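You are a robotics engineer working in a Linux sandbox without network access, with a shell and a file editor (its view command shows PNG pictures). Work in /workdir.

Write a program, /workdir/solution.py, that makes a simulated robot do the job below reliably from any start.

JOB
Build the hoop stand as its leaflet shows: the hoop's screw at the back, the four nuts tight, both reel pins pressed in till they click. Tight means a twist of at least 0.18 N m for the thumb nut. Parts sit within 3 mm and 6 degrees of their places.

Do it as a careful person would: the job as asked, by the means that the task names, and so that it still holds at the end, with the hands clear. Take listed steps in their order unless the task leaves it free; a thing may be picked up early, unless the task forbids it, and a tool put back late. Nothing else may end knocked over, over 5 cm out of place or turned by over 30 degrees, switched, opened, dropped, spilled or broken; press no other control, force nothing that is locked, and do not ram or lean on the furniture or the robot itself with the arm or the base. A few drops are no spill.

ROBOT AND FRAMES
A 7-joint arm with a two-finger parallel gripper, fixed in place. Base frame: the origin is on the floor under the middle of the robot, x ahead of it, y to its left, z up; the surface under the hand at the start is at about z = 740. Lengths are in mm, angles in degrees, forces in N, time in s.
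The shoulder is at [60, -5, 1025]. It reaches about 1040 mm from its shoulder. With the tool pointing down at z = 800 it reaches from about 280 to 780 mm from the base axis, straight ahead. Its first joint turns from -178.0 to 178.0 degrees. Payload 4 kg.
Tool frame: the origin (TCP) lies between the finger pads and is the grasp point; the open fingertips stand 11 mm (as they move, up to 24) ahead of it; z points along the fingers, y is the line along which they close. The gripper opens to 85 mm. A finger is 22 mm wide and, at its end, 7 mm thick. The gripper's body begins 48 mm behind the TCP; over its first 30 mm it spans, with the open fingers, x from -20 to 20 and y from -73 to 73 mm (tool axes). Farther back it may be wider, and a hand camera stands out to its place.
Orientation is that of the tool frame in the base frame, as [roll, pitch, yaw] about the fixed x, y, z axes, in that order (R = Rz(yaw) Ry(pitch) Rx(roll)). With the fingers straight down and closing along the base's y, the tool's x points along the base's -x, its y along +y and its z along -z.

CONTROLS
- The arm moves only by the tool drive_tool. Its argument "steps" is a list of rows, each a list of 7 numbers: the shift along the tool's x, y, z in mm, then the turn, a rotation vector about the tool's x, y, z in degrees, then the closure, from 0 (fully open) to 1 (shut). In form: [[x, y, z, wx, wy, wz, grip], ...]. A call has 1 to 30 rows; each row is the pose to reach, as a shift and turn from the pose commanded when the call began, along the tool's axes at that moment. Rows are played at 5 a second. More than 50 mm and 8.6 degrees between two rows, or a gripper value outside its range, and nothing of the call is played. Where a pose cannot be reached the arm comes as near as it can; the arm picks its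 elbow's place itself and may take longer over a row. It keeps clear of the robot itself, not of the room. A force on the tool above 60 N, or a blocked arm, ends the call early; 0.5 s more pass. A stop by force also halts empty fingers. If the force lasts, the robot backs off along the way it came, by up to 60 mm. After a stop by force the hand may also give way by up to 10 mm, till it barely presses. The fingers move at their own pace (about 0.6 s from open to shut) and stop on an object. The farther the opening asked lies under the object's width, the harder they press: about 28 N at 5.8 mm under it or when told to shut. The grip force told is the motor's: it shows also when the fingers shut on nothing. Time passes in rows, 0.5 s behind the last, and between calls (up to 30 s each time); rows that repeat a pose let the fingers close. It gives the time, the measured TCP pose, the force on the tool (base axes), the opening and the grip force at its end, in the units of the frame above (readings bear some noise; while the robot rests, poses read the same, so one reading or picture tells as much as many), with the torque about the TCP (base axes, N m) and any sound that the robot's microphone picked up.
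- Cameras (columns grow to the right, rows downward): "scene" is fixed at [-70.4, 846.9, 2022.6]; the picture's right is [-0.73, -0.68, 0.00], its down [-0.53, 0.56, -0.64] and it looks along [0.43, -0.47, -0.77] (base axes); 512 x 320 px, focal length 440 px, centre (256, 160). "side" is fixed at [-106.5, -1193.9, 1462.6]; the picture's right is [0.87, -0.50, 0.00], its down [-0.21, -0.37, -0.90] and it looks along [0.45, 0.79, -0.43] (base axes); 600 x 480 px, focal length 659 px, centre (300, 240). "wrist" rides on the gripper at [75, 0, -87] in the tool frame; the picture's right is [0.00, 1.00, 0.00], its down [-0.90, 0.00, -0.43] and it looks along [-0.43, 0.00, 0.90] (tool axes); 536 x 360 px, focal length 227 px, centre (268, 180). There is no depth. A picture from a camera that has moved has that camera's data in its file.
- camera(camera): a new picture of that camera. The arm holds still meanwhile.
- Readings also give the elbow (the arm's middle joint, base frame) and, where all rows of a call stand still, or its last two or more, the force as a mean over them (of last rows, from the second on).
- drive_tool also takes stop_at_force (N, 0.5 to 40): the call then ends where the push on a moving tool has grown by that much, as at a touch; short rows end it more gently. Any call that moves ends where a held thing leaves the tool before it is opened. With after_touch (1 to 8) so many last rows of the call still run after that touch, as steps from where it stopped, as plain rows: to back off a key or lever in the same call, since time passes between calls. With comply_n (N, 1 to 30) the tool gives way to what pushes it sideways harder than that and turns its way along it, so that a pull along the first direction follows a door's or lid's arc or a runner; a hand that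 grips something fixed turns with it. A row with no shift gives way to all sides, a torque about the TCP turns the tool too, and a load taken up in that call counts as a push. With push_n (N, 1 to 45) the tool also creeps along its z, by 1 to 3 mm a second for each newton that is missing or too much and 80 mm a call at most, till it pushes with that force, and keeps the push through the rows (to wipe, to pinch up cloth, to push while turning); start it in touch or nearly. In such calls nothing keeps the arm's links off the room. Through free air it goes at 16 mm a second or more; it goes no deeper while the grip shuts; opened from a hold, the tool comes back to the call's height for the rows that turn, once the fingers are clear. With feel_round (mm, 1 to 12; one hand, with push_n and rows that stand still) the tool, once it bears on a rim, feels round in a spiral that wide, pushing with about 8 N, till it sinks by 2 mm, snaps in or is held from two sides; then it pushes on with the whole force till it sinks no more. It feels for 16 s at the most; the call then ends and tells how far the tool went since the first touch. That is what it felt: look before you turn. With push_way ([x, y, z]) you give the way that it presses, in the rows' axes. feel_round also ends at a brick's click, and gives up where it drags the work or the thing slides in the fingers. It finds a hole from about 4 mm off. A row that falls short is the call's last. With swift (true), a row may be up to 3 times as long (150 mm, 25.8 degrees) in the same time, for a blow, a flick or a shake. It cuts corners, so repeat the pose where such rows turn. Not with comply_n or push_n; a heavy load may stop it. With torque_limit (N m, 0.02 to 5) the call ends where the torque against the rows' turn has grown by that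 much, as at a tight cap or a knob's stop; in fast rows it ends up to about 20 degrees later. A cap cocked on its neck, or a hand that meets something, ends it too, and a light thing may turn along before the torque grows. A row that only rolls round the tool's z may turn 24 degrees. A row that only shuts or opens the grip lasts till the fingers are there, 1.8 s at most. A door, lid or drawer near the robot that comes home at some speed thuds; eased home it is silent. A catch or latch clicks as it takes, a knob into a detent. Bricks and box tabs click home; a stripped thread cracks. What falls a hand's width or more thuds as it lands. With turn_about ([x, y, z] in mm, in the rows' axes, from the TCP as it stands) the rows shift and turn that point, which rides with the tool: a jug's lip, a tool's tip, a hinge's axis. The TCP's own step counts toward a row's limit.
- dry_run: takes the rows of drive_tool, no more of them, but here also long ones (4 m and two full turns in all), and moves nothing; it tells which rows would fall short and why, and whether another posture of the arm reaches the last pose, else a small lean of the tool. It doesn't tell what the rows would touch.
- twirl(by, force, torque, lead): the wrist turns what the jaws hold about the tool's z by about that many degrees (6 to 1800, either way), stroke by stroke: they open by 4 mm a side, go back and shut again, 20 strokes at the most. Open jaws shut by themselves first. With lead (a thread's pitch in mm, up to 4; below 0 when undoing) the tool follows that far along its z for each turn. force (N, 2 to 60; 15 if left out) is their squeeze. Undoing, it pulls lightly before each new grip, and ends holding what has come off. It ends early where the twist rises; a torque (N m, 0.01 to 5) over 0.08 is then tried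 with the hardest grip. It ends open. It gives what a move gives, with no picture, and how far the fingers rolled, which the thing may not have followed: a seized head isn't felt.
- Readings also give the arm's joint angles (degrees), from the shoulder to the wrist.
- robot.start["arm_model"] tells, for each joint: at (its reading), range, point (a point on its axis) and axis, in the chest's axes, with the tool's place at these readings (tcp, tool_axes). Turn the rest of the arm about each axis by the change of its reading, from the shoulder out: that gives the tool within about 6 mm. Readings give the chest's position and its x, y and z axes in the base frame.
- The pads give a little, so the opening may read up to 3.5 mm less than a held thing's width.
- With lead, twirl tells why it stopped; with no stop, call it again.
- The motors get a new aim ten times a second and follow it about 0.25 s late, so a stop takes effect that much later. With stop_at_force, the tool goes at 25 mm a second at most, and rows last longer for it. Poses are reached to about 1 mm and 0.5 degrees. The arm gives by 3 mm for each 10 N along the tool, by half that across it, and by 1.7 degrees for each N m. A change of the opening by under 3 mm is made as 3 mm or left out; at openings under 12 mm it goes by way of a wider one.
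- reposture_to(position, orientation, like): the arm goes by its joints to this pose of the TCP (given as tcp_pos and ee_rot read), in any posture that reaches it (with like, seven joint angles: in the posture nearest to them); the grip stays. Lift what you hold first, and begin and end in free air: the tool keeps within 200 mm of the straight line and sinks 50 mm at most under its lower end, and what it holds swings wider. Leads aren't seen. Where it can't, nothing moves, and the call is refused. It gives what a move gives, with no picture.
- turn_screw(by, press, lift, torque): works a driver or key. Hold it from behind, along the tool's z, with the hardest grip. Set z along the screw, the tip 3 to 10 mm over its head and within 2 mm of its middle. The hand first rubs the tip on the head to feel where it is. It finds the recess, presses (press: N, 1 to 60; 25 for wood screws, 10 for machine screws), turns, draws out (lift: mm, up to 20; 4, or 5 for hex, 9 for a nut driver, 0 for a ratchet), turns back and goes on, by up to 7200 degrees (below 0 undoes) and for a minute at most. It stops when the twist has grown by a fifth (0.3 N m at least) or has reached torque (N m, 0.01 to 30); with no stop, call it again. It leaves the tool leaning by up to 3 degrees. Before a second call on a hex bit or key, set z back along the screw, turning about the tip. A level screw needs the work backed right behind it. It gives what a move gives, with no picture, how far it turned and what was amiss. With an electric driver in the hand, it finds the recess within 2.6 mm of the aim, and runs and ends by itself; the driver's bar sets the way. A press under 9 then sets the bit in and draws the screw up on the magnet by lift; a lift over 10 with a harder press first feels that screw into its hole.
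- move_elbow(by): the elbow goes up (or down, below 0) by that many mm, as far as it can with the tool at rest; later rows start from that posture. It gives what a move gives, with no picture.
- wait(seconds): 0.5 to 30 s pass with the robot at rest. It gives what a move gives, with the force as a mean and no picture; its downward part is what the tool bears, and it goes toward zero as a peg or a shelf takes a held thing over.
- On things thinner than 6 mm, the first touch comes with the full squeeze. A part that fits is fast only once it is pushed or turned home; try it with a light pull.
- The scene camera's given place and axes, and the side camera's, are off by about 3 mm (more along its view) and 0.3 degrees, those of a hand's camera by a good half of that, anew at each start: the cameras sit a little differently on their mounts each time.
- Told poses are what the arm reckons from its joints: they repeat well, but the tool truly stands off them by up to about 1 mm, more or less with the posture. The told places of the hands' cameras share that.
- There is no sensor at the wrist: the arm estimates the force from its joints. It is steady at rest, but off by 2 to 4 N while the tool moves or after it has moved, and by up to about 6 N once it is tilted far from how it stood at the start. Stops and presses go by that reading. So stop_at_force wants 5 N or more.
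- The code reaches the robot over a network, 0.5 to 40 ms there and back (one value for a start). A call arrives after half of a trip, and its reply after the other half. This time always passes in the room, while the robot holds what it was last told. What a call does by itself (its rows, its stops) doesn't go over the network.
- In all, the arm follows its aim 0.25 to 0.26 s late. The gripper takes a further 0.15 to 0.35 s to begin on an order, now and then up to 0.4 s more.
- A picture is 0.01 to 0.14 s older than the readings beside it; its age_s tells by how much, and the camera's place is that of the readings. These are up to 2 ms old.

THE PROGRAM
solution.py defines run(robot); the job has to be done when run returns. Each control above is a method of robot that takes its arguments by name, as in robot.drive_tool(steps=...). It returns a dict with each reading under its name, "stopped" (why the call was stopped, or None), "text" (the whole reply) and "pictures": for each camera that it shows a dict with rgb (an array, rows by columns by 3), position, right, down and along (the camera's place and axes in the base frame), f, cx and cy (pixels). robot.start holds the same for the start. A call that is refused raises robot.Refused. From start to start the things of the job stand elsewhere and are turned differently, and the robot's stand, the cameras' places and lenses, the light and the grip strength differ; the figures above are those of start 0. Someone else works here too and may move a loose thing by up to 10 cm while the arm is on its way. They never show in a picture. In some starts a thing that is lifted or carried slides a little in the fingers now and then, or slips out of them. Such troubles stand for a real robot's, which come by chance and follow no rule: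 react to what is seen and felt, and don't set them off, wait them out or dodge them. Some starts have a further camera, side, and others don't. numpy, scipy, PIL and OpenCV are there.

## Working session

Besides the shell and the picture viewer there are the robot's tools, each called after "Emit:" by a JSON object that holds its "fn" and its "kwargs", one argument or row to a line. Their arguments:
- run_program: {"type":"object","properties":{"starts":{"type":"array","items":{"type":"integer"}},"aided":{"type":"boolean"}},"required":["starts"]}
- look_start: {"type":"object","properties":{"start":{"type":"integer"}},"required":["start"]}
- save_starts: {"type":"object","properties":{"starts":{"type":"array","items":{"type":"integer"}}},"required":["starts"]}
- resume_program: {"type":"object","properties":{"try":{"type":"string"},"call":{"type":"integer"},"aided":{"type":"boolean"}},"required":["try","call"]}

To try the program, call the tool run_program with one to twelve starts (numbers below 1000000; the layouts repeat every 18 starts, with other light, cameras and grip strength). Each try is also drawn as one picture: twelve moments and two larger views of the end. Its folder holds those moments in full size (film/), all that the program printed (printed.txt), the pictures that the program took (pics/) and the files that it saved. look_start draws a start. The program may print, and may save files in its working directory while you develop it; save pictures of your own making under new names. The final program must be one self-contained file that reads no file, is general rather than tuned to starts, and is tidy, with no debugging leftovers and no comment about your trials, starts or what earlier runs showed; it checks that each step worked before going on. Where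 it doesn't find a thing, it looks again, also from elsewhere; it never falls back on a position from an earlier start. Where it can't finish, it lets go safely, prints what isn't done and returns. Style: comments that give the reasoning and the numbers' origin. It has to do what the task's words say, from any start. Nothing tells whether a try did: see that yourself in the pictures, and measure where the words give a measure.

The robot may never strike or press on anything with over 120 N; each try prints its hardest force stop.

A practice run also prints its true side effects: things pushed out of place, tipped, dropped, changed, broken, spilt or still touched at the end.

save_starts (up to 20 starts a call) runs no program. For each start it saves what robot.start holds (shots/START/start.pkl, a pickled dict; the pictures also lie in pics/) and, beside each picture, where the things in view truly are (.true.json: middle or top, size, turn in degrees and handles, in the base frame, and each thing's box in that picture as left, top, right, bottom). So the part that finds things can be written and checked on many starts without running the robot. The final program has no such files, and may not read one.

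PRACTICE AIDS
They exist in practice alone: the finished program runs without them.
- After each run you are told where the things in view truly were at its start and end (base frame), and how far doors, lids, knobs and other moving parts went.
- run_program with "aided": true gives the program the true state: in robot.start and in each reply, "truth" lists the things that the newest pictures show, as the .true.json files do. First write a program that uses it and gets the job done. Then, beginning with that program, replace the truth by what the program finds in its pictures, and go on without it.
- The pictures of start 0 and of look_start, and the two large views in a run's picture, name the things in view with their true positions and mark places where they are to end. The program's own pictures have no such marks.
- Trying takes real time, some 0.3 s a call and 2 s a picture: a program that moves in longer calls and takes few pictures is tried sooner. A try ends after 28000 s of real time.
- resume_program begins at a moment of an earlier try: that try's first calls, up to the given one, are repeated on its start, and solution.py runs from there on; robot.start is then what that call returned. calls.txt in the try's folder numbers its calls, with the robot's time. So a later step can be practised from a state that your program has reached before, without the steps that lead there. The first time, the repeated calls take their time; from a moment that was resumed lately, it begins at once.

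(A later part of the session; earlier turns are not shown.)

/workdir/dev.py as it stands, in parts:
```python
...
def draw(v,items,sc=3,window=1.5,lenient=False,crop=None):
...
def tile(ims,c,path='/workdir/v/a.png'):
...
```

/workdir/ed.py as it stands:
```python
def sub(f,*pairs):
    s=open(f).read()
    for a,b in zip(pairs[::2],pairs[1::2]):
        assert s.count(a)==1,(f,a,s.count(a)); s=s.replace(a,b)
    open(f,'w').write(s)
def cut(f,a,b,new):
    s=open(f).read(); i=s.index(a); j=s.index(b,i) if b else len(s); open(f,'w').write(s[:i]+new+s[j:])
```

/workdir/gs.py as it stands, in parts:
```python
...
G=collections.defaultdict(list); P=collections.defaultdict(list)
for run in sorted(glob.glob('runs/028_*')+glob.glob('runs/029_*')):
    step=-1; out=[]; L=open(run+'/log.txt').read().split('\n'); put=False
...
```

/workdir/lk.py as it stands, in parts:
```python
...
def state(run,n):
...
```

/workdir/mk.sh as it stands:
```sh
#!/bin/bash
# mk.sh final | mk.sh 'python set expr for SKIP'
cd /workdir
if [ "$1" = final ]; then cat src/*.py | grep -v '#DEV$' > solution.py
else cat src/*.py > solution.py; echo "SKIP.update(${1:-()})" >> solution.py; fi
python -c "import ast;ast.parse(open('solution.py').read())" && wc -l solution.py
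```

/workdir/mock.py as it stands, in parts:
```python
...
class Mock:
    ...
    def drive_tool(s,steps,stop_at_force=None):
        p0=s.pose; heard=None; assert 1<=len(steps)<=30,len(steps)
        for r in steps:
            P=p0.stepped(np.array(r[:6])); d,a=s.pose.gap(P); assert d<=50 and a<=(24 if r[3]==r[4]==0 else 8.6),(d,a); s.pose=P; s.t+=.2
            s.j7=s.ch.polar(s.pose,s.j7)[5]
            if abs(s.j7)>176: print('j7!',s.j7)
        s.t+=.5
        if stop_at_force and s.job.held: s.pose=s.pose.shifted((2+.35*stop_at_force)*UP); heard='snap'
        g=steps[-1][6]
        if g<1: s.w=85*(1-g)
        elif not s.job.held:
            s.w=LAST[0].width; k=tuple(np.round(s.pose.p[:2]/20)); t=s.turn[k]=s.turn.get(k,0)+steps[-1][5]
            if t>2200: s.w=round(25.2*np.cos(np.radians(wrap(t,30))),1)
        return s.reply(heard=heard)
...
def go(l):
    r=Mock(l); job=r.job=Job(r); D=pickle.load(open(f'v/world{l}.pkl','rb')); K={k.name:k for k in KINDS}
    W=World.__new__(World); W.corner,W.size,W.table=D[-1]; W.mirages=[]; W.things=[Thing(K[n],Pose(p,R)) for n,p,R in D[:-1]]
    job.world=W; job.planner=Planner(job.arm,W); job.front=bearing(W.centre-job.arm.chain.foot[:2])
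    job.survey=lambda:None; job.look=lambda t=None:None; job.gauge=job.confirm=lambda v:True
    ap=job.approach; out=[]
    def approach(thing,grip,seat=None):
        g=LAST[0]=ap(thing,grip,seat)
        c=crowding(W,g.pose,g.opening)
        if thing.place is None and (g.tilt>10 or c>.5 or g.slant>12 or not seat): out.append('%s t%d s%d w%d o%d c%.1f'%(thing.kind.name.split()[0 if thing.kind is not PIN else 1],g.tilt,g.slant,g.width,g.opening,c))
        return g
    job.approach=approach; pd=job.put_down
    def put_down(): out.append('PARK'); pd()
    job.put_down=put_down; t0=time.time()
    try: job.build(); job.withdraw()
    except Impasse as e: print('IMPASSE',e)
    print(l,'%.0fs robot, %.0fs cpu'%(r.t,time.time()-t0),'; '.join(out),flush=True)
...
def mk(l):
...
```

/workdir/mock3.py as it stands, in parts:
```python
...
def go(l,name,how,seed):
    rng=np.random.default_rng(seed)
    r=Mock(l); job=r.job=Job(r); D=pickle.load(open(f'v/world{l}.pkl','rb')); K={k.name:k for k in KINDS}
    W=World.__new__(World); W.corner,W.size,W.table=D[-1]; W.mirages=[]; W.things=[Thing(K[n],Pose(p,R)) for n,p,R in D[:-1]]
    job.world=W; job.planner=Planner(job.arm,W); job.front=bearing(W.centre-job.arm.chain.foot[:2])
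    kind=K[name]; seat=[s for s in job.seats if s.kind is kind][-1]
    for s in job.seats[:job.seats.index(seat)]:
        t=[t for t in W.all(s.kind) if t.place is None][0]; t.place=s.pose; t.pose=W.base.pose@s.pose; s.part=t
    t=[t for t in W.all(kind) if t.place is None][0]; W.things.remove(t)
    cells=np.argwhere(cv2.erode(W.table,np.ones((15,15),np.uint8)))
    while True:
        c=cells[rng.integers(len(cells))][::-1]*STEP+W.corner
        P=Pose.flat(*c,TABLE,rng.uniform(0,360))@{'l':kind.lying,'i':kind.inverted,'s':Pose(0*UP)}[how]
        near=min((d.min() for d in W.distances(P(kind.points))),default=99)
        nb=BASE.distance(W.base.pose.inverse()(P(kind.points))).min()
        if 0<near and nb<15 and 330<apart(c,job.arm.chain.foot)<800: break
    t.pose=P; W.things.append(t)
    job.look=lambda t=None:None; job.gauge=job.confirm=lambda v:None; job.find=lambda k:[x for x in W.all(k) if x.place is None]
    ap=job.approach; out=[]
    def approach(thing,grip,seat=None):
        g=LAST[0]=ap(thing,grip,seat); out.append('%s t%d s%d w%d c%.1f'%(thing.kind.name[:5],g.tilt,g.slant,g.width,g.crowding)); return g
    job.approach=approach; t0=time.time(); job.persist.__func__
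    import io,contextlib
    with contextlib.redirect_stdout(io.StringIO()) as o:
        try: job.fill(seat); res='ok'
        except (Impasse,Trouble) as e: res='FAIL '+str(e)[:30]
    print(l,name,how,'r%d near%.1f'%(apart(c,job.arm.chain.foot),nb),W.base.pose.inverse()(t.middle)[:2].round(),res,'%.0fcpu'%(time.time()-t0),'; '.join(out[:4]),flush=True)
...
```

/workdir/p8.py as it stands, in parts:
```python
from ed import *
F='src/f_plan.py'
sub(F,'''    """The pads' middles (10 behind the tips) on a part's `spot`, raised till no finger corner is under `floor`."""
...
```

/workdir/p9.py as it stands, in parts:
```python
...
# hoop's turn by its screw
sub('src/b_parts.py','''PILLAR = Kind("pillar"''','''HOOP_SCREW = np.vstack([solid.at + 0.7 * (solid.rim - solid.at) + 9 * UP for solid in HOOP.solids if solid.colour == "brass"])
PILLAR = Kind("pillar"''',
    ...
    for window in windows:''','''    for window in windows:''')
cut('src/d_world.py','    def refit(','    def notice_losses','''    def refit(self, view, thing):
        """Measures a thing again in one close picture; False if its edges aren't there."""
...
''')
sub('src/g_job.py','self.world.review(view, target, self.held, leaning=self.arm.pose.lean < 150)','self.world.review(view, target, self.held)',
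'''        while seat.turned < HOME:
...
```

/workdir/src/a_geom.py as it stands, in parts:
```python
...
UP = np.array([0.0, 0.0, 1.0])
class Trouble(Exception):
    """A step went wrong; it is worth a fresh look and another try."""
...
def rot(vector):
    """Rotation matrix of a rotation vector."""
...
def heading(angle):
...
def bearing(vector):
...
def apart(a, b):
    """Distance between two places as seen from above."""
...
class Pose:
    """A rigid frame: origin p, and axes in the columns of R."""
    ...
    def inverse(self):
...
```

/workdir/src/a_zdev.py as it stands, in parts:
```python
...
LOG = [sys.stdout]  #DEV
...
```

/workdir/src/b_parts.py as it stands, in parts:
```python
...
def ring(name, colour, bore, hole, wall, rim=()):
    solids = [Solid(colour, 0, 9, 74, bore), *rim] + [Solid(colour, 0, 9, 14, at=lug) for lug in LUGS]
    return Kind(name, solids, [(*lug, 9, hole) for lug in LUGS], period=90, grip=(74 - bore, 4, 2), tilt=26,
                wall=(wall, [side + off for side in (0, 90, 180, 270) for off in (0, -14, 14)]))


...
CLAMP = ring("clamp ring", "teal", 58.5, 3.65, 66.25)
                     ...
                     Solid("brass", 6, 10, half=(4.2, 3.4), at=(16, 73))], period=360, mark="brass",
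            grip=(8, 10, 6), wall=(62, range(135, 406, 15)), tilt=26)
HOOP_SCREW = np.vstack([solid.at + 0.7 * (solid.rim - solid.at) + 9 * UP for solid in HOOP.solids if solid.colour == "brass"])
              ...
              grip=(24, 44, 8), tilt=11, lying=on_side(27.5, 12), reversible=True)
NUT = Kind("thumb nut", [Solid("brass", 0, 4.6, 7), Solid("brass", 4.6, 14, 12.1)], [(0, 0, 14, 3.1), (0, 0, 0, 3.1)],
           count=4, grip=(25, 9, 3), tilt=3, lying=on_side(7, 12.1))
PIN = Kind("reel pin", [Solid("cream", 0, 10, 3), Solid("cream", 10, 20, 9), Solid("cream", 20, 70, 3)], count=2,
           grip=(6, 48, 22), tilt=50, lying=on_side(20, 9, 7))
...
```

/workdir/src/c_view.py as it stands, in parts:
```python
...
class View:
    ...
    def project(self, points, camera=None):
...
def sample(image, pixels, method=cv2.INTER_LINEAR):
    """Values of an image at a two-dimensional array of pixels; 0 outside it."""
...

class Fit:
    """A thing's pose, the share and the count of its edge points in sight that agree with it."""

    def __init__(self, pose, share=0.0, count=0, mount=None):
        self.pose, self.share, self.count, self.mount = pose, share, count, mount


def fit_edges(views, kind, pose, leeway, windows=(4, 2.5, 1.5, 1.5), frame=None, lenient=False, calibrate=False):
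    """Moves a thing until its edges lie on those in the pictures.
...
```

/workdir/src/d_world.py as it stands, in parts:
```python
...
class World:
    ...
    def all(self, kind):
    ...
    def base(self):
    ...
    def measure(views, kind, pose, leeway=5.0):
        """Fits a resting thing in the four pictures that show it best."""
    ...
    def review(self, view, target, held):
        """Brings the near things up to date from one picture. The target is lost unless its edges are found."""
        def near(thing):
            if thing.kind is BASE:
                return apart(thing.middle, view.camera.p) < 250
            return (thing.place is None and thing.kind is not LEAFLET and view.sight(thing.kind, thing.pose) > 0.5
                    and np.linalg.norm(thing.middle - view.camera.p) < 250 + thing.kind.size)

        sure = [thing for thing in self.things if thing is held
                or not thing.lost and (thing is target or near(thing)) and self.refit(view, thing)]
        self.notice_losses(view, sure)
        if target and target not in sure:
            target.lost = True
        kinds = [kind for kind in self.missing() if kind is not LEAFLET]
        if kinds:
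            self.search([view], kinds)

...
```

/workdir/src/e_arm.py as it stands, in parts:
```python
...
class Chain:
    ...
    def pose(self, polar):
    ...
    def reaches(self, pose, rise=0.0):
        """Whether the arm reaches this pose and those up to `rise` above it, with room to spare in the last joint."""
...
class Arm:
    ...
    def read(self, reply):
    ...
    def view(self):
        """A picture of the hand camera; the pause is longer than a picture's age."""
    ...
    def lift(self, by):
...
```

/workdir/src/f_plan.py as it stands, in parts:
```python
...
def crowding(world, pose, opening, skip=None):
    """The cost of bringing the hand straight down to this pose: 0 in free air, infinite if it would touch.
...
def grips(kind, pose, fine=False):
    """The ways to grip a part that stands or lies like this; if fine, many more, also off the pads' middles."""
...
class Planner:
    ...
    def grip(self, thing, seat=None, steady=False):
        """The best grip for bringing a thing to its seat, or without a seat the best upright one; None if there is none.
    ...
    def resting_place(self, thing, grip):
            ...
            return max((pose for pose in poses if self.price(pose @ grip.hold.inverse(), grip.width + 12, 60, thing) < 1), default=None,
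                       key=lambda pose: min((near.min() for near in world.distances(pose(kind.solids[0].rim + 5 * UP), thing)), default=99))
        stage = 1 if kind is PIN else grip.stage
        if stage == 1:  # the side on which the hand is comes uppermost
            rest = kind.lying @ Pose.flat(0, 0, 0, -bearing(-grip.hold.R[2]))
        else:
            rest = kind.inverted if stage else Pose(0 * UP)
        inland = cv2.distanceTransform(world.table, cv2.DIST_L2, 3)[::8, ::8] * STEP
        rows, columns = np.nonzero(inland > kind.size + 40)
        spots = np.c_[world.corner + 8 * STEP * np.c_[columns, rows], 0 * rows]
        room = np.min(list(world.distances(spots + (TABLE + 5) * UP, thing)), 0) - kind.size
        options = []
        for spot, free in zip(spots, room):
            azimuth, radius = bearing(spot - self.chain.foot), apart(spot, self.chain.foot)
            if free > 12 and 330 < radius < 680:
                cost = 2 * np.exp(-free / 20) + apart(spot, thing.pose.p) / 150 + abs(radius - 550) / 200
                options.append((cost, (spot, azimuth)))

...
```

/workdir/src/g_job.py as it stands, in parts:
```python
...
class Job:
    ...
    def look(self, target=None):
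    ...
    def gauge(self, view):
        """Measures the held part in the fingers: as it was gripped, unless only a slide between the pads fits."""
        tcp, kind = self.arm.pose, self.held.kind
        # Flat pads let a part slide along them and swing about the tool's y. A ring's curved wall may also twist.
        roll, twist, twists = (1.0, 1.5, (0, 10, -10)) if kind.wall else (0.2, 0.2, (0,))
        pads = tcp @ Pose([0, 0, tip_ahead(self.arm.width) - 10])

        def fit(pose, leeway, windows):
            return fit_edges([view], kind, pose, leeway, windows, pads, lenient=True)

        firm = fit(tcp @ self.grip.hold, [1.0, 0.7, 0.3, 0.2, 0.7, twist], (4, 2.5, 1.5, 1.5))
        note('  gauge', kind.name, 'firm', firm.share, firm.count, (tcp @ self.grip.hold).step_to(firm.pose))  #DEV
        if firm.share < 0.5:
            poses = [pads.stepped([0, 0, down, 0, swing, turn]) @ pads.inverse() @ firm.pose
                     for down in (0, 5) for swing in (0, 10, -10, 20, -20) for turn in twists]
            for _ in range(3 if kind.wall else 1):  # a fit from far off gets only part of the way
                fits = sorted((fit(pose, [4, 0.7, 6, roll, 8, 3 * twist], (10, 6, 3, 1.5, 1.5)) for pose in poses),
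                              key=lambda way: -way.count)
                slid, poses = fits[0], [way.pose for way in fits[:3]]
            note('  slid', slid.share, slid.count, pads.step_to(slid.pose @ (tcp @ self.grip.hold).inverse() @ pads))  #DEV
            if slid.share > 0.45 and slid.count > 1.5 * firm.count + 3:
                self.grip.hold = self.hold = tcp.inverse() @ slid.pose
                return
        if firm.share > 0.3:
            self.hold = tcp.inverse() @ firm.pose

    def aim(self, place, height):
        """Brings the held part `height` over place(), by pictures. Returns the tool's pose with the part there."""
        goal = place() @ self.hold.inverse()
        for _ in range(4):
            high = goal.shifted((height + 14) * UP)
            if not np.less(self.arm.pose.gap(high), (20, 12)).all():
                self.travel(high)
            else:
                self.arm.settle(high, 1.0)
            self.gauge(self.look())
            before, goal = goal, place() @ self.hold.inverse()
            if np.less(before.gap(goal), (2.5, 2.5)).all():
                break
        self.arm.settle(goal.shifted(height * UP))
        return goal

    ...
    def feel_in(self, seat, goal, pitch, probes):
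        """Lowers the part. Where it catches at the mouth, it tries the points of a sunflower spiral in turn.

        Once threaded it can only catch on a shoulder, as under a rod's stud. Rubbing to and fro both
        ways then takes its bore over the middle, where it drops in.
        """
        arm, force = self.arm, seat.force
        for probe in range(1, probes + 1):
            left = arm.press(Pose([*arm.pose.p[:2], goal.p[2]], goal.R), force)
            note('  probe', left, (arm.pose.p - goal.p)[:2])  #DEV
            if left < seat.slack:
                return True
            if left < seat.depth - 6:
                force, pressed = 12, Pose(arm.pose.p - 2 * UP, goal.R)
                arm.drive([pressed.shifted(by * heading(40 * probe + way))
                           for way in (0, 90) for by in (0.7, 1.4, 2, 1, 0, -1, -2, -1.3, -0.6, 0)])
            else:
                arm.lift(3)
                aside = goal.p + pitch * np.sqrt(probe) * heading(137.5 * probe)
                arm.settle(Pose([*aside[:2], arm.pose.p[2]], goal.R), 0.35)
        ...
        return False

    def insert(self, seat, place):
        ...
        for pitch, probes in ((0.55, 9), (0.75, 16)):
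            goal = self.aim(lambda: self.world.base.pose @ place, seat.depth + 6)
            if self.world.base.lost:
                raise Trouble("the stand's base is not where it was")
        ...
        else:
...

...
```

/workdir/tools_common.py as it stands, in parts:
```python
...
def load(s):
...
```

```bash
cd /workdir && python - <<'E'
from ed import *
sub('mock.py',"p0=s.pose; heard=None","p0=s.pose; heard=None; assert 1<=len(steps)<=30,len(steps)","job.gauge=job.confirm=lambda v:None","job.gauge=job.confirm=lambda v:True")
E
export OMP_NUM_THREADS=1; (python mock.py 0 1 2 3 4 5 6 7 > /tmp/m1.txt 2>&1 &  python mock.py 8 9 10 11 12 13 14 17 > /tmp/m2.txt 2>&1; wait); cat /tmp/m1.txt /tmp/m2.txt | cut -c1-330
```

```text
0 943s robot, 17s cpu clamp t20 s19 w15 o35 c0.1; PARK; pin t0 s96 w70 o85 c0.6; PARK; pin t50 s47 w6 o26 c0.1; pin t50 s47 w6 o26 c0.1
1 932s robot, 12s cpu pin t0 s96 w6 o26 c0.2; PARK; pin t50 s47 w6 o26 c0.1; pin t0 s96 w18 o38 c0.1; PARK; pin t50 s47 w6 o26 c0.2; green t20 s19 w32 o52 c0.1
j7! 180.2867632687642
j7! 177.4799382284391
2 940s robot, 13s cpu pin t0 s96 w6 o26 c0.3; PARK; pin t50 s47 w6 o26 c0.1; pin t0 s0 w50 o70 c0.1; PARK; pin t50 s47 w6 o26 c0.2
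3 923s robot, 13s cpu pillar t20 s19 w24 o44 c0.1; PARK; pin t50 s46 w6 o26 c0.1; pin t50 s47 w6 o19 c0.4; green t20 s19 w32 o52 c0.2
4 912s robot, 12s cpu pin t0 s96 w6 o26 c0.1; PARK; pin t50 s47 w6 o26 c0.2
5 920s robot, 12s cpu clamp t20 s19 w15 o35 c0.1; pin t0 s0 w50 o70 c0.1; PARK; pin t0 s96 w18 o38 c0.1; PARK; pin t50 s47 w6 o26 c0.2
6 974s robot, 14s cpu pillar t20 s19 w24 o44 c0.1; PARK; thumb t20 s19 w25 o45 c0.2; PARK; thumb t20 s19 w25 o45 c0.1; PARK; pin t0 s96 w70 o85 c0.3; PARK; pin t50 s46 w6 o26 c0.1; pin t0 s96 w6 o26 c0.2; PARK; pin t50 s47 w6 o26 c0.1
7 948s robot, 12s cpu pillar t20 s19 w24 o44 c0.1; PARK; pin t0 s96 w6 o26 c0.1; PARK; pin t50 s47 w6 o26 c0.1; pin t0 s96 w70 o85 c0.3; PARK; pin t50 s47 w6 o26 c0.1
8 972s robot, 14s cpu pillar t20 s19 w24 o44 c0.1; PARK; pillar t32 s32 w24 o44 c0.1; PARK; pin t0 s96 w18 o38 c0.3; PARK; pin t50 s47 w6 o26 c0.2; pin t0 s0 w50 o70 c0.1; PARK; pin t0 s96 w18 o38 c0.1; PARK; pin t50 s47 w6 o26 c0.2
9 969s robot, 15s cpu pillar t20 s19 w24 o44 c0.1; PARK; pillar t20 s19 w24 o44 c0.1; PARK; pin t0 s96 w6 o26 c0.4; PARK; pin t50 s47 w6 o26 c0.1; pin t0 s96 w70 o85 c0.3; PARK; pin t50 s47 w6 o26 c0.1
10 945s robot, 14s cpu pillar t20 s19 w24 o44 c0.1; PARK; pin t0 s96 w6 o26 c0.1; PARK; pin t50 s47 w6 o26 c0.1; pin t0 s96 w6 o26 c0.1; PARK; pin t50 s47 w6 o26 c0.1
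11 932s robot, 11s cpu clamp t20 s19 w15 o35 c0.1; pin t0 s96 w70 o85 c0.6; PARK; pin t50 s47 w6 o26 c0.2; pin t0 s96 w70 o85 c0.3; PARK; pin t50 s47 w6 o26 c0.1
12 942s robot, 14s cpu pillar t32 s32 w24 o44 c0.1; PARK; pillar t50 s50 w24 o44 c0.1; PARK; pin t0 s96 w18 o38 c0.1; PARK; pin t50 s47 w6 o26 c0.1
13 931s robot, 19s cpu pillar t25 s25 w24 o44 c0.1; PARK; pin t0 s96 w18 o38 c1.1; PARK; pin t50 s46 w6 o26 c0.2
14 930s robot, 12s cpu clamp t20 s19 w15 o35 c0.1; pin t0 s96 w70 o85 c0.3; PARK; pin t50 s47 w6 o26 c0.2; pin t0 s96 w70 o85 c0.3; PARK; pin t50 s46 w6 o26 c0.2; green t20 s19 w32 o52 c0.1
17 964s robot, 13s cpu pillar t20 s19 w24 o44 c0.1; PARK; clamp t20 s19 w15 o35 c0.1; thumb t0 s0 w25 o45 c0.5; pin t0 s0 w50 o70 c1.2; PARK; pin t0 s96 w18 o38 c0.2; PARK; pin t50 s47 w6 o26 c0.1; pin t0 s96 w6 o26 c0.1; PARK; pin t50 s47 w6 o26 c0.1; purple t20 s19 w32 o52 c0.1
```

```bash
cd /workdir && cat > rg.py <<'E'
from mock import *
LOG[0]=None
for l in [0,5,11,14,17,13,3]:
    W,P=mk(l); W.mirages=[]
    for k in (CLAMP,):
        th=W.all(k)[0]; print(l,k.name,'r %.0f az %.0f'%(apart(th.pose.p,P.chain.foot),bearing(th.pose.p-P.chain.foot)))
        for tilt in (0,10,20):
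            G=[g for g in grips(k,th.pose) if g.tilt==tilt]
            rows=[(apart(g.pose.p,P.chain.foot),P.chain.reaches(g.pose,0),P.chain.reaches(g.pose,60),P.chain.reaches(g.pose,120),crowding(W,g.pose,g.width+13)) for g in G]
            ok=[r for r in rows if r[1]]
            print('   tilt',tilt,'min r %.0f'%min(r[0] for r in rows),'reach0',len(ok),'r60',sum(r[2] for r in rows),'r120',sum(r[3] for r in rows),'free&reach',[(round(r[0]),int(r[3]),round(r[4],1)) for r in ok if r[4]<np.inf][:8])
E
OMP_NUM_THREADS=1 python rg.py; for s in 233 239; do grep -h 'gauge clamp\|grip clamp' runs/029_start$s/log.txt; done;  for s in 221 227 230; do grep -h 'gauge clamp\|grip clamp' runs/028_start$s/log.txt; done; grep -h 'gauge clamp\|grip clamp' runs/029_start234/log.txt
```

```text
0 clamp ring r 803 az 36
   tilt 0 min r 737 reach0 0 r60 0 r120 0 free&reach []
   tilt 10 min r 736 reach0 1 r60 0 r120 0 free&reach [(739, 0, np.float64(0.5))]
   tilt 20 min r 736 reach0 8 r60 6 r120 6 free&reach [(806, 1, np.float64(0.4)), (821, 0, np.float64(0.4)), (789, 1, np.float64(0.4)), (738, 1, np.float64(0.4)), (737, 0, np.float64(0.4)), (795, 1, np.float64(0.4)), (779, 1, np.float64(0.4)), (811, 1, np.float64(0.4))]
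5 clamp ring r 830 az 44
   tilt 0 min r 770 reach0 0 r60 0 r120 0 free&reach []
   tilt 10 min r 769 reach0 0 r60 0 r120 0 free&reach []
   tilt 20 min r 768 reach0 6 r60 5 r120 5 free&reach [(786, 1, np.float64(0.4)), (800, 1, np.float64(0.4)), (775, 1, np.float64(0.4)), (775, 1, np.float64(0.4)), (768, 0, np.float64(0.4)), (787, 1, np.float64(0.4))]
11 clamp ring r 817 az 71
   tilt 0 min r 752 reach0 0 r60 0 r120 0 free&reach []
   tilt 10 min r 752 reach0 0 r60 0 r120 0 free&reach []
   tilt 20 min r 751 reach0 6 r60 5 r120 4 free&reach [(826, 0, np.float64(0.4)), (755, 0, np.float64(0.4)), (763, 1, np.float64(0.4)), (788, 1, np.float64(0.4)), (774, 1, np.float64(0.4)), (804, 1, np.float64(0.4))]
14 clamp ring r 832 az 69
   tilt 0 min r 766 reach0 0 r60 0 r120 0 free&reach []
   tilt 10 min r 766 reach0 0 r60 0 r120 0 free&reach []
   tilt 20 min r 766 reach0 5 r60 2 r120 2 free&reach [(829, 0, np.float64(0.4)), (772, 0, np.float64(0.4)), (814, 1, np.float64(0.4)), (799, 1, np.float64(0.4)), (830, 0, np.float64(0.4))]
17 clamp ring r 810 az 69
   tilt 0 min r 744 reach0 0 r60 0 r120 0 free&reach []
   tilt 10 min r 744 reach0 1 r60 0 r120 0 free&reach [(750, 0, np.float64(0.5))]
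   tilt 20 min r 744 reach0 7 r60 6 r120 5 free&reach [(822, 0, np.float64(0.4)), (806, 1, np.float64(0.4)), (744, 0, np.float64(0.4)), (749, 1, np.float64(0.4)), (793, 1, np.float64(0.4)), (778, 1, np.float64(0.4)), (809, 1, np.float64(0.4))]
13 clamp ring r 690 az 32
   tilt 0 min r 624 reach0 14 r60 12 r120 12 free&reach [(707, 1, np.float64(0.5)), (722, 0, np.float64(0.5)), (722, 0, np.float64(0.5)), (691, 1, np.float64(0.5)), (625, 1, np.float64(0.5)), (625, 1, np.float64(0.5)), (631, 1, np.float64(0.5)), (631, 1, np.float64(0.5))]
   tilt 10 min r 623 reach0 13 r60 12 r120 12 free&reach [(749, 0, np.float64(0.5)), (705, 1, np.float64(0.5)), (720, 1, np.float64(0.5)), (689, 1, np.float64(0.5)), (626, 1, np.float64(0.5)), (625, 1, np.float64(0.5)), (632, 1, np.float64(0.5)), (630, 1, np.float64(0.5))]
   tilt 20 min r 623 reach0 13 r60 13 r120 13 free&reach [(747, 1, np.float64(0.4)), (702, 1, np.float64(0.4)), (717, 1, np.float64(0.4)), (686, 1, np.float64(0.4)), (627, 1, np.float64(0.4)), (624, 1, np.float64(0.4)), (634, 1, np.float64(0.4)), (629, 1, np.float64(0.4))]
3 clamp ring r 564 az 15
   tilt 0 min r 498 reach0 19 r60 19 r120 19 free&reach [(630, 1, np.float64(0.5)), (630, 1, np.float64(0.5)), (625, 1, np.float64(0.5)), (625, 1, np.float64(0.5)), (631, 1, np.float64(0.5)), (631, 1, np.float64(0.5)), (580, 1, np.float64(0.5)), (595, 1, np.float64(0.5))]
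   tilt 10 min r 498 reach0 19 r60 19 r120 19 free&reach [(629, 1, np.float64(0.5)), (630, 1, np.float64(0.5)), (624, 1, np.float64(0.5)), (626, 1, np.float64(0.5)), (631, 1, np.float64(0.5)), (630, 1, np.float64(0.5)), (578, 1, np.float64(0.5)), (597, 1, np.float64(0.5))]
   tilt 20 min r 498 reach0 19 r60 19 r120 19 free&reach [(629, 1, np.float64(0.4)), (630, 1, np.float64(0.4)), (623, 1, np.float64(0.4)), (627, 1, np.float64(0.4)), (631, 1, np.float64(0.4)), (630, 1, np.float64(0.4)), (576, 1, np.float64(0.4)), (600, 1, np.float64(0.4))]
347 grip clamp ring <352.0 756.4 740.0 y56.2 l0.0> [287.97 774.09 769.24] yaw 70.15 tilt 20 w 15.50 35.50 slant 20.00
357   gauge clamp ring firm 0.53 127 [1.88 1.26 0.06 -0.00 -0.14 1.02]
292 grip clamp ring <657.9 572.5 740.0 y82.0 l0.0> [659.81 506.11 769.24] yaw 6.05 tilt 20 w 15.50 35.50 slant 20.00
305   gauge clamp ring firm 0.43 115 [-0.33 1.57 -0.59 1.01 0.91 1.46]
289 grip clamp ring <658.5 572.0 740.0 y81.9 l0.0> [660.19 505.58 769.24] yaw 5.90 tilt 20 w 15.50 35.50 slant 20.00
302   gauge clamp ring firm 0.60 162 [-0.67 1.71 -0.29 0.56 0.68 1.69]
306 grip clamp ring <323.3 772.9 740.0 y47.5 l0.0> [379.09 736.75 769.24] yaw 61.50 tilt 20 w 15.50 35.50 slant 20.00
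317   gauge clamp ring firm 0.23 61 [-0.59 0.36 -0.62 -0.58 0.63 0.49]
319   gauge clamp ring firm 0.84 221 [-0.04 0.10 -0.12 0.05 -0.05 -0.05]
309 grip clamp ring <363.8 773.8 740.0 y55.0 l0.0> [415.11 731.57 769.24] yaw 54.98 tilt 20 w 15.50 35.50 slant 20.00
321   gauge clamp ring firm 0.09 26 [0.26 -0.63 -0.16 -0.14 -0.23 0.07]
364   gauge clamp ring firm 0.08 22 [-0.38 -0.30 -0.34 -0.17 -0.02 0.21]
440   gauge clamp ring firm 0.07 20 [-0.47 0.51 -0.08 0.03 0.04 0.03]
453 grip clamp ring <271.5 496.5 740.0 y77.9 l0.0> [331.01 467.27 766.98] yaw 63.86 tilt 0 w 15.50 35.50 slant 0.00
456 grip clamp ring <270.9 496.9 740.0 y77.8 l0.0> [330.41 467.66 766.98] yaw 63.85 tilt 0 w 15.50 35.50 slant 0.00
466   gauge clamp ring firm 0.90 200 [0.16 -1.28 0.50 0.08 0.06 -0.57]
469   gauge clamp ring firm 0.86 191 [0.34 -0.98 0.65 0.12 0.07 -0.65]
327 grip clamp ring <712.4 468.6 740.0 y31.1 l0.0> [742.24 409.19 769.24] yaw 31.07 tilt 20 w 15.50 35.50 slant 20.00
350 grip clamp ring <705.2 462.1 740.0 y38.3 l0.0> [660.17 510.94 769.24] yaw 38.28 tilt 20 w 15.50 35.50 slant 20.00
362   gauge clamp ring firm 0.14 37 [-0.37 -0.13 0.06 0.00 0.66 -0.10]
```

```bash
cd /workdir && cat > p10.py <<'E'
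from ed import *
sub('src/b_parts.py','''period=90, grip=(74 - bore, 4, 2), tilt=26,''','''period=90, grip=(74 - bore, 4, 2), tilt=3,''',
'''wall=(62, range(135, 406, 15)), tilt=26)''','''wall=(62, range(135, 406, 15)), tilt=11)''')
sub('src/f_plan.py','''        rows, columns = np.nonzero(inland > kind.size + 40)
''','''        rows, columns = np.nonzero(inland > min(kind.size, 60) + 40)
''')
E
python p10.py; export OMP_NUM_THREADS=1; (python mock.py 0 5 11 3 > /tmp/m1.txt 2>&1 &  python mock.py 14 17 13 > /tmp/m2.txt 2>&1; wait); cat /tmp/m1.txt /tmp/m2.txt | cut -c1-250; grep -h 'put down clamp\|grip clamp\|TROUBLE' /tmp/mock0.log /tmp/mock14.log
```

```text
0 954s robot, 16s cpu clamp t20 s19 w15 o35 c0.1; PARK; PARK; pin t0 s96 w70 o85 c0.6; PARK; pin t50 s47 w6 o26 c0.1; pin t50 s47 w6 o26 c0.1
5 932s robot, 12s cpu clamp t20 s19 w15 o35 c0.1; PARK; pin t0 s0 w50 o70 c0.1; PARK; pin t0 s96 w18 o38 c0.1; PARK; pin t50 s47 w6 o26 c0.2
11 943s robot, 13s cpu clamp t20 s19 w15 o35 c0.1; PARK; pin t0 s96 w70 o85 c0.6; PARK; pin t50 s47 w6 o26 c0.2; pin t0 s96 w70 o85 c0.3; PARK; pin t50 s47 w6 o26 c0.1
3 923s robot, 12s cpu pillar t20 s19 w24 o44 c0.1; PARK; pin t50 s46 w6 o26 c0.1; pin t50 s47 w6 o19 c0.4; green t20 s19 w32 o52 c0.2
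14 941s robot, 12s cpu clamp t20 s19 w15 o35 c0.1; PARK; pin t0 s96 w70 o85 c0.3; PARK; pin t50 s47 w6 o26 c0.2; pin t0 s96 w70 o85 c0.3; PARK; pin t50 s46 w6 o26 c0.2; green t20 s19 w32 o52 c0.1
17 975s robot, 13s cpu pillar t20 s19 w24 o44 c0.1; PARK; clamp t20 s19 w15 o35 c0.1; PARK; thumb t0 s0 w25 o45 c0.5; pin t0 s0 w50 o70 c1.2; PARK; pin t0 s96 w18 o38 c0.2; PARK; pin t50 s47 w6 o26 c0.1; pin t0 s96 w6 o26 c0.1; PARK; pin t50 s47 w6 o
13 931s robot, 19s cpu pillar t25 s25 w24 o44 c0.1; PARK; pin t0 s96 w18 o38 c1.1; PARK; pin t50 s46 w6 o26 c0.2
131 grip clamp ring <710.6 470.3 740.0 y31.3 l0.0> [740.68 411.04 769.24] yaw 31.32 tilt 20 w 15.50 35.50 slant 20.00
135 put down clamp ring <595.0 417.5 740.0 y38.0 l0.0>
142 grip clamp ring <595.0 417.5 740.0 y38.0 l0.0> [635.76 365.27 766.98] yaw 37.97 tilt 0 w 15.50 35.50 slant 0.00
119 grip clamp ring <660.0 573.2 740.0 y82.0 l0.0> [596.67 593.31 769.24] yaw 67.98 tilt 20 w 15.50 35.50 slant 20.00
124 put down clamp ring <462.5 545.0 740.0 y83.5 l0.0>
132 grip clamp ring <462.5 545.0 740.0 y83.5 l0.0> [400.43 568.15 766.98] yaw 69.55 tilt 0 w 15.50 35.50 slant 0.00
124 grip clamp ring <321.8 774.3 740.0 y47.5 l0.0> [377.54 738.12 769.24] yaw 61.46 tilt 20 w 15.50 35.50 slant 20.00
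128 put down clamp ring <240.0 655.0 740.0 y44.6 l0.0>
136 grip clamp ring <240.0 655.0 740.0 y44.6 l0.0> [183.42 689.47 766.98] yaw 58.65 tilt 0 w 15.50 35.50 slant 0.00
141 grip clamp ring <604.9 147.2 740.0 y4.3 l0.0> [584.13 210.08 766.98] yaw 18.30 tilt 0 w 15.50 35.50 slant 0.00
125 grip clamp ring <364.0 774.9 740.0 y55.0 l0.0> [415.39 732.69 769.24] yaw 55.03 tilt 20 w 15.50 35.50 slant 20.00
129 put down clamp ring <317.5 622.5 740.0 y67.5 l0.0>
137 grip clamp ring <317.5 622.5 740.0 y67.5 l0.0> [256.28 647.83 766.98] yaw 67.52 tilt 0 w 15.50 35.50 slant 0.00
137 grip clamp ring <352.2 755.4 740.0 y56.2 l0.0> [288.10 773.04 769.24] yaw 70.20 tilt 20 w 15.50 35.50 slant 20.00
141 put down clamp ring <225.0 650.0 740.0 y75.8 l0.0>
149 grip clamp ring <225.0 650.0 740.0 y75.8 l0.0> [289.21 633.70 766.98] yaw 75.75 tilt 0 w 15.50 35.50 slant 0.00
146 grip clamp ring <643.9 367.2 740.0 y19.6 l0.0> [607.25 422.39 766.98] yaw 33.57 tilt 0 w 15.50 35.50 slant 0.00
```

```bash
cd /workdir && cat > nv.py <<'E'
from lk import *
import re,sys
LOG[0]=None; rows=[]
for run in sorted(glob.glob('runs/029_*')):
    L=open(run+'/log.txt').read().split('\n'); step=-1
    for l in L:
        w=l.split()
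        if len(w)<3: continue
        if w[1]=='STEP': step=int(w[2])
        if w[1]=='look': n=int(w[2])
        if w[1]=='grip' and 'thumb nut' in l:
            p=np.array([float(x) for x in l[l.index('<')+1:].split()[:3]]); lean=float(l[l.index(' l',l.index('<'))+2:l.index('>')])
            if p[2]>800 or 45<lean<135: continue
            v,S,T=state(run,n); P=Pose(p) if lean<45 else Pose(p)@Pose([0,0,0],rot([180,0,0]))@NUT.inverted
            r=[]
            for Q in (P,P@NUT.inverted):
                f=max((fit_edges([v],NUT,Q,lw,wi) for lw,wi in (([1.5,1.5,0,0,0,0],(3,2,1.5)),([5,5,0,0,0,0],(10,5,2.5,1.5)))),key=lambda f:f.count); r+=[f.share,f.count]
            rows.append((r[3]/max(r[1],1),run[-3:],step,n,lean,*r))
for r in sorted(rows)[::-1][:8]: print('%.2f'%r[0],*r[1:5],np.array(r[5:]))
print(len(rows),'median',np.median([r[0] for r in rows]),np.percentile([r[5] for r in rows],[0,10,50]))
E
OMP_NUM_THREADS=1 python nv.py; grep -h 'found thumb' runs/029_start24[01]/log.txt | cut -c1-200
```

```text
0.97 241 9 51 0.0 [ 0.7  38.    0.69 37.  ]
0.96 240 10 65 0.0 [ 0.89 48.    0.85 46.  ]
0.90 240 8 51 0.0 [ 0.89 48.    0.8  43.  ]
0.89 241 7 42 0.0 [ 0.83 45.    0.74 40.  ]
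0.76 242 7 50 0.0 [ 0.91 49.    0.69 37.  ]
0.76 233 10 52 0.0 [ 0.91 49.    0.69 37.  ]
0.75 241 10 63 0.0 [ 0.81 44.    0.61 33.  ]
0.73 236 9 46 0.0 [ 0.89 48.    0.65 35.  ]
50 median 0.676357335386985 [0.7  0.89 0.94]
60 found thumb nut [0.91, 0.93, 0.92, 0.67, 0.62, 0.65, 0.72, 0.72, 0.7] <433.0 24.8 740.0 y0.0 l0.0>
60 found thumb nut [0.91, 0.92, 0.93, 0.67, 0.62, 0.64, 0.72, 0.7, 0.75] <375.5 -26.4 740.0 y0.0 l0.0>
60 found thumb nut [0.91, 0.92, 0.68, 0.62, 0.64, 0.58, 0.72, 0.7, 0.53] <438.7 77.4 740.0 y0.0 l0.0>
60 found thumb nut [0.91, 0.66, 0.65, 0.62, 0.57, 0.54, 0.72, 0.51, 0.51] <376.2 -120.0 740.0 y0.0 l0.0>
509 found thumb nut [0.58, 0.46, 0.44, 0.59, 0.61, 0.39, 0.58, 0.38, 0.31] <403.1 -44.8 752.1 y73.5 l90.0>
64 found thumb nut [0.91, 0.92, 0.9, 0.61, 0.62, 0.62, 0.71, 0.72, 0.69] <412.7 -40.4 740.0 y0.0 l0.0>
64 found thumb nut [0.91, 0.9, 0.87, 0.61, 0.62, 0.54, 0.71, 0.69, 0.68] <344.0 15.6 740.0 y0.0 l0.0>
64 found thumb nut [0.9, 0.87, 0.72, 0.62, 0.54, 0.54, 0.69, 0.68, 0.56] <400.3 137.9 740.0 y0.0 l0.0>
64 found thumb nut [0.87, 0.72, 0.64, 0.54, 0.41, 0.43, 0.68, 0.56, 0.49] <377.3 -167.9 740.0 y0.0 l0.0>
362 found thumb nut [] None
373 found thumb nut [] None
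384 found thumb nut [] None
388 found thumb nut [] None
485 found thumb nut [] None
495 found thumb nut [0.58, 0.53, 0.43, 0.53, 0.43, 0.35, 0.54, 0.51, 0.4] <341.8 90.4 740.0 y0.0 l0.0>
652 found thumb nut [] None
664 found thumb nut [0.0, 0.0, 0.0, 0.0, 0.0, 0.0, 0.0, 0.0, 0.0, 0.78, 0.6, 0.28, 0.6, 0.29, 0.45, 0.74, 0.57, 0.28] <635.0 128.7 762.0 y0.0 l0.0>
```

```bash
cd /workdir && grep -n "leaning\|turn_to_screw\|tilt=" src/*.py | cut -c1-170 && cat > nv2.py <<'E'
from lk import *
LOG[0]=None; ims=[]
for s,n in ((241,51),(241,63),(240,65),(241,42)):
    run='runs/029_start%d'%s; v,S,T=state(run,n)
    P=min((p for k,p in T if k is NUT),key=lambda p:np.linalg.norm(v.project(p.p)-v.centre)); P=Pose(P(NUT.middle)-NUT.middle)
    c=None
    for Q in (P,P@NUT.inverted):
        f=max((fit_edges([v],NUT,Q,lw,wi) for lw,wi in (([1.5,1.5,0,0,0,0],(3,2,1.5)),([5,5,0,0,0,0],(10,5,2.5,1.5)))),key=lambda f:f.count)
        if c is None: ims.append(cv2.getRectSubPix(cv2.resize(np.uint8(v.rgb),None,fx=7,fy=7,interpolation=cv2.INTER_CUBIC),(330,330),tuple(map(float,7*v.project(f.pose(NUT.middle)))))); c=1
        ims.append(draw(v,[(NUT,f.pose)],sc=7,crop=330))
tile(ims,6)
E
OMP_NUM_THREADS=1 python nv2.py
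```

```text
src/b_parts.py:67:                 tilt=0, lying=None, reversible=False):
src/b_parts.py:91:    return Kind(name, solids, [(*lug, 9, hole) for lug in LUGS], period=90, grip=(74 - bore, 4, 2), tilt=3,
src/b_parts.py:97:    return Kind(colour + " reel", solids, [(0, 0, 42, 3.8), (0, 0, 0, 3.8)], mark=colour, grip=(32, 30, 8), tilt=21,
src/b_parts.py:122:            grip=(8, 10, 6), wall=(62, range(135, 406, 15)), tilt=11)
src/b_parts.py:125:              grip=(24, 44, 8), tilt=11, lying=on_side(27.5, 12), reversible=True)
src/b_parts.py:127:           count=4, grip=(25, 9, 3), tilt=3, lying=on_side(7, 12.1))
src/b_parts.py:129:           grip=(6, 48, 22), tilt=50, lying=on_side(20, 9, 7))
src/b_parts.py:133:               mark="red", grip=(44, 20, 13), tilt=21, lying=on_side(11, 22))
src/c_view.py:165:def turn_to_screw(views, pose):
src/c_view.py:194:        pose = turn_to_screw(views, pose)
src/e_arm.py:9:def tool(place, yaw, tilt=0.0):
src/e_arm.py:10:    """The tool pointing down with its camera side toward yaw, the fingers leaning that way by tilt."""
src/f_plan.py:86:# Grips on a lying pin as (place along it, width, turn from its foot, tilt). With the fingers leaning
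src/f_plan.py:221:            # A leaning hand's fingertips may meet the table a few mm before the part does.
```

View /workdir/v/a.png

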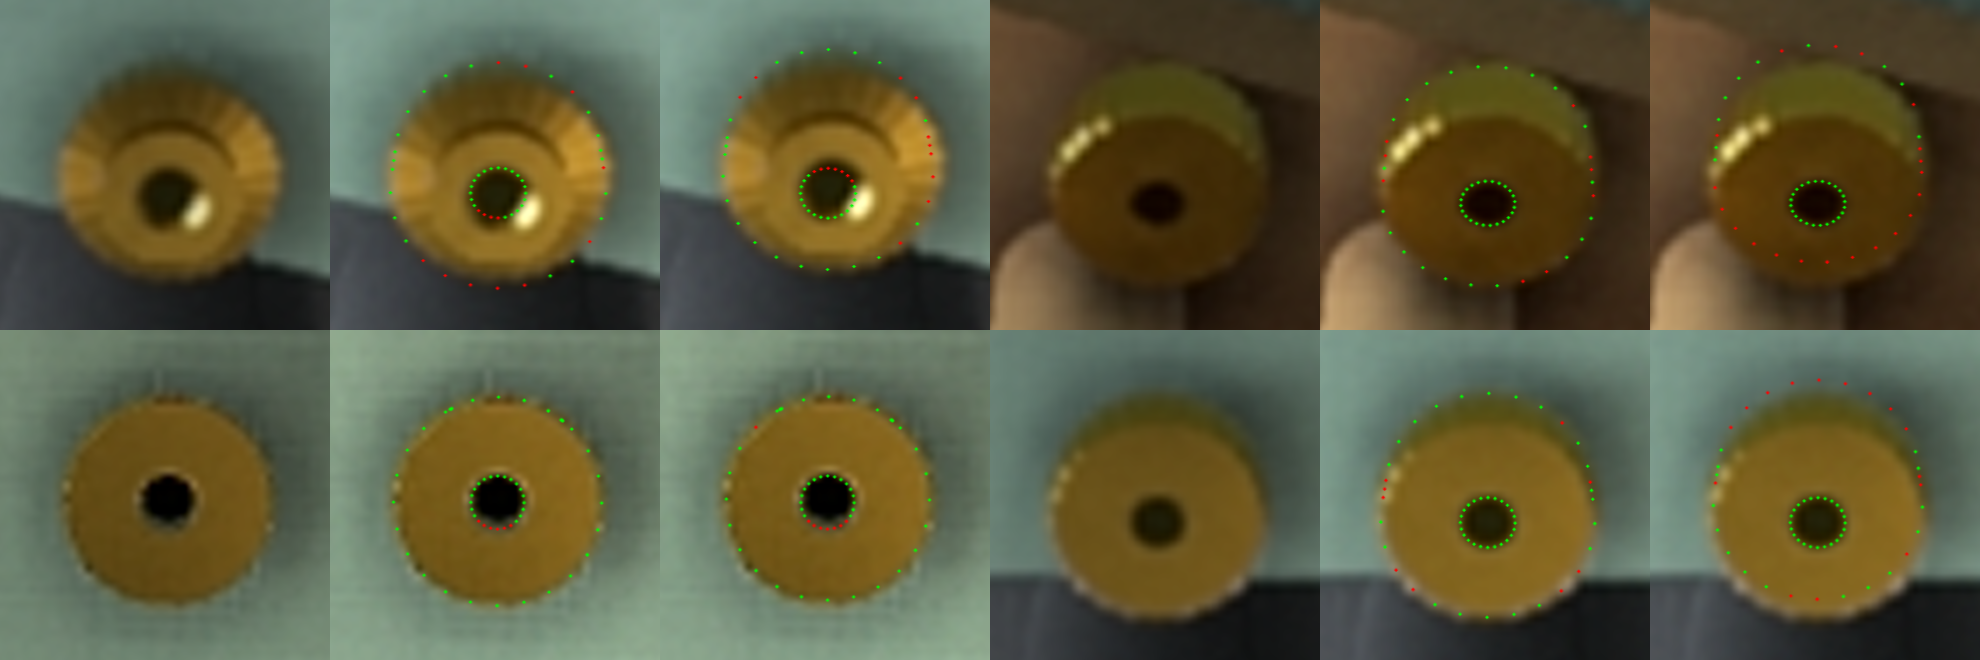

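```bash
cd /workdir && cat > nv3.py <<'E'
from lk import *
import re,sys
LOG[0]=None; rows=[]
def rough(v,P):
    pts=np.array([r*heading(np.arange(0,360,10))+14*UP for r in (5.5,7,8.5,10)])
    px=v.project(P(pts)); b=sample(np.ascontiguousarray(v.tone[...,2]),px); ok=sample(v.clear,px).min(0)>.99
    return np.ptp(b,axis=0)[ok].mean(),np.median(np.ptp(b,axis=0)[ok]),ok.mean()
for run in sorted(glob.glob('runs/028_*')+glob.glob('runs/029_*')):
    L=open(run+'/log.txt').read().split('\n'); step=-1
    for l in L:
        w=l.split()
        if len(w)<3: continue
        if w[1]=='STEP': step=int(w[2])
        if w[1]=='look': n=int(w[2])
        if w[1]=='grip' and 'thumb nut' in l:
            p=np.array([float(x) for x in l[l.index('<')+1:].split()[:3]]); lean=float(l[l.index(' l',l.index('<'))+2:l.index('>')])
            if p[2]>800 or lean>45: continue
            v,S,T=state(run,n)
            rows.append((*rough(v,Pose(p)),run[-3:],step,n,np.linalg.norm(v.camera.p-p)))
for r in sorted(rows)[::-1][:8]: print(np.array(r[:3]),*r[3:6],'%.0f'%r[6])
print(len(rows),np.percentile([r[0] for r in rows],[0,50,90]).round(3))
E
OMP_NUM_THREADS=1 python nv3.py
```

```text
[0.34 0.3  1.  ] 241 9 51 192
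[0.09 0.08 1.  ] 241 10 63 196
[0.08 0.08 1.  ] 221 7 38 198
[0.08 0.07 1.  ] 222 10 57 195
[0.08 0.07 1.  ] 231 8 46 194
[0.07 0.08 1.  ] 222 8 44 196
[0.07 0.07 1.  ] 236 10 50 195
[0.07 0.07 1.  ] 222 7 40 195
103 [0.02 0.05 0.06]
```

```bash
cd /workdir && cat > p11.py <<'E'
from ed import *
sub('src/c_view.py','''class Fit:
''','''def turn_over_if_inverted(view, pose):
    """The pose of a nut that stands on one of its ends, by a close picture from above.

    Along a spoke its flat top varies by under 10 % in brightness, the cone round its neck by 30 %.
    """
    upright = Pose(pose(NUT.middle) - NUT.middle)
    spokes = [radius * heading(np.arange(0, 360, 10)) + NUT.height * UP for radius in (5.5, 7, 8.5, 10)]
    brightness = sample(view.tone, view.project(upright(spokes)))[..., 2]
    return upright @ NUT.inverted if np.median(np.ptp(brightness, axis=0)) > 0.18 else upright


class Fit:
''')
sub('src/d_world.py','''            target.lost = True
        kinds =''','''            target.lost = True
        elif target and target.kind is NUT and target.place is None and not target.pose.lying:
            target.pose = turn_over_if_inverted(view, target.pose)
        kinds =''')
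sub('src/g_job.py','''        """Measures the held part in the fingers: as it was gripped, unless only a slide between the pads fits."""
''','''        """Measures the held part: as it was gripped, unless only a slide between the pads fits. False if neither does."""
''','''                self.grip.hold = self.hold = tcp.inverse() @ slid.pose
                return
        if firm.share > 0.3:
            self.hold = tcp.inverse() @ firm.pose
''','''                self.grip.hold = self.hold = tcp.inverse() @ slid.pose
                return True
        if firm.share > 0.3:
            self.hold = tcp.inverse() @ firm.pose
        return firm.share > 0.3
''','''    def aim(self, place, height):
        """Brings the held part `height` over place(), by pictures. Returns the tool's pose with the part there."""
''','''    def aim(self, place, height, strict=False):
        """Brings the held part `height` over place(), by pictures. Returns the tool's pose with the part there.

        If strict, it does not go on with a part that it could not measure.
        """
''','''            self.gauge(self.look())
''','''            if not self.gauge(self.look()) and strict:
                raise Trouble(f"the {self.held.kind.name} hangs askew in the fingers")
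''','''            goal = self.aim(lambda: self.world.base.pose @ place, seat.depth + 6)
''','''            # A ring that is lowered askew may be knocked out of the fingers and catch on the rods.
            goal = self.aim(lambda: self.world.base.pose @ place, seat.depth + 6, strict=bool(thing.kind.wall))
''','''        arm, force = self.arm, seat.force
''','''        arm, force, highest = self.arm, seat.force, 0.0
''','''                return True
            if left < seat.depth - 6:''','''                return True
            highest = max(highest, left)
            if seat.kind is PIN and left < highest - 1.3:  # pushes on the same wood end within 1 mm of each other
                arm.lift(20)
                raise Trouble("the reel pin gives way in the fingers")
            if left < seat.depth - 6:''')
E
python p11.py && ./mk.sh && export OMP_NUM_THREADS=1 && (python t3.py 0 1 2 3 4 5 6 7 > /tmp/t1.txt 2>&1 & python t3.py 8 9 10 11 12 13 14 17 > /tmp/t2.txt 2>&1; wait); cat /tmp/t1.txt /tmp/t2.txt | cut -c1-220; grep -n -B6 -A2 'j3,7 0 1[78][0-9]' /tmp/mock0.log | head -5
```

```text
1711 solution.py
0 14s [] [] [0.63 1.19 0.76 0.11 0.02 0.09]
1 13s [] [('hoop', [2.8, -1.3, 0.0]), ('pincushion', [3.0, -0.0, 0.0])] [ 0.76 -1.05 -1.62 -0.03 -0.1  -0.16]
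2 20s [] [] [ 1.44 -0.04 -1.19 -0.01 -0.1  -0.04]
3 13s [] [] [-0.34  0.09  1.16  0.09 -0.06 -0.03]
4 13s [] [] [-0.58  0.22 -2.71  0.06  0.07 -0.21]
5 14s [] [('seat ring', [2.6, 0.1, 0.0]), ('pillar', [2.7, 0.0, 0.0])] [-0.34  0.48  0.04 -0.07  0.01 -0.14]
6 14s [] [] [-0.42  1.34 -0.04  0.1  -0.05 -0.  ]
7 14s [] [] [ 0.61  0.26 -3.19 -0.03  0.01 -0.01]
8 13s [] [] [ 0.94 -1.72  0.96  0.12 -0.11 -0.01]
9 13s [] [('green reel', [2.8, 0.0, 0.0])] [ 1.29 -1.12 -3.82 -0.08 -0.05 -0.17]
10 13s [] [] [ 1.13 -1.29 -0.19  0.    0.06 -0.22]
11 19s [] [] [ 0.82 -1.71  2.22  0.13 -0.06 -0.05]
12 13s [] [('seat ring', [2.9, -0.0, 0.0]), ('pillar', [2.6, 0.0, 0.0]), ('pillar', [3.1, 0.0, 0.0]), ('pillar', [2.9, -0.0, 0.0])] [-0.59  0.24 -1.95  0.01 -0.08  0.  ]
13 13s [] [('pillar', [2.5, 0.0, 0.0])] [-0.53 -0.62  0.26  0.14 -0.05 -0.06]
14 19s [] [] [ 0.69 -0.06  0.59 -0.07 -0.15 -0.12]
17 19s [] [] [ 0.11  1.2  -0.75  0.08  0.03 -0.05]
```

```bash
cd /workdir && export OMP_NUM_THREADS=1 && sed -i "s/print('j7!',s.j7)/print('j7!',s.j7,'at',round(s.t),s.pose.p.round(),round(s.pose.lean))/" mock.py && python mock.py 2 | cut -c1-200; python - <<'E'
import pickle
s=pickle.load(open('/workdir/shots/2/start.pkl','rb')); print(s['arm_model']['range'])
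E
awk '{ if ($2=="." && ($NF>170 || $NF<-170)) print }' /tmp/mock2.log | head -5 | cut -c1-200; for d in runs/029_*; do grep -o 'j3,7 [-0-9.]* [-0-9.]*' $d/log.txt | awk '{a=$3<0?-$3:$3; if(a>m)m=a; b=$2<0?-$2:$2; if(b>k)k=b} END{printf "%s/%s ", m,k}'; done
```

```text
j7! 180.2867632687642 at 0 [ 460.   -2. 1026.] 180
j7! 177.47997453879353 at 1 [ 463.    6. 1024.] 180
2 940s robot, 9s cpu pin t0 s96 w6 o26 c0.3; PARK; pin t50 s47 w6 o26 c0.1; pin t0 s0 w50 o70 c0.1; PARK; pin t50 s46 w6 o26 c0.2
[[-175.0, 175.0], [-126.0, 126.0], [-175.0, 175.0], [2.0, 145.0], [-175.0, 175.0], [-117.0, 117.0], [-175.0, 175.0]]
1       . 1 drive 1  [459.7, -2.0, 1026.3] [180.0, 0.0, 180.0] F 0 w 44.00 j3,7 0 180   
22       . 10 drive 20 {'stop_at_force': 6.0} [577.3, 398.7, 852.4] [180.0, 0.0, 42.0] F 0 w 24 j3,7 0 4  snap 
24       . 11 drive 8 {'stop_at_force': 6.0} [577.3, 398.7, 820.7] [-180.0, 0.0, 42.1] F 0 w 24 j3,7 0 4  snap 
45       . 24 drive 20 {'stop_at_force': 6.0} [405.9, 405.8, 852.2] [180.0, -10.0, 42.1] F 0 w 24 j3,7 0 -8  snap 
47       . 25 drive 8 {'stop_at_force': 6.0} [405.9, 405.8, 820.4] [180.0, -10.0, 42.0] F 0 w 24 j3,7 0 -8  snap 
154.50/70.6 141.80/57.60 157.70/73.70 150.5/76 154.70/74.70 128.2/79.9 159.8/74.20 176.1/120.20 140.20/75.8 149.3/72.30 134.6/77 158.2/73.30 
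```

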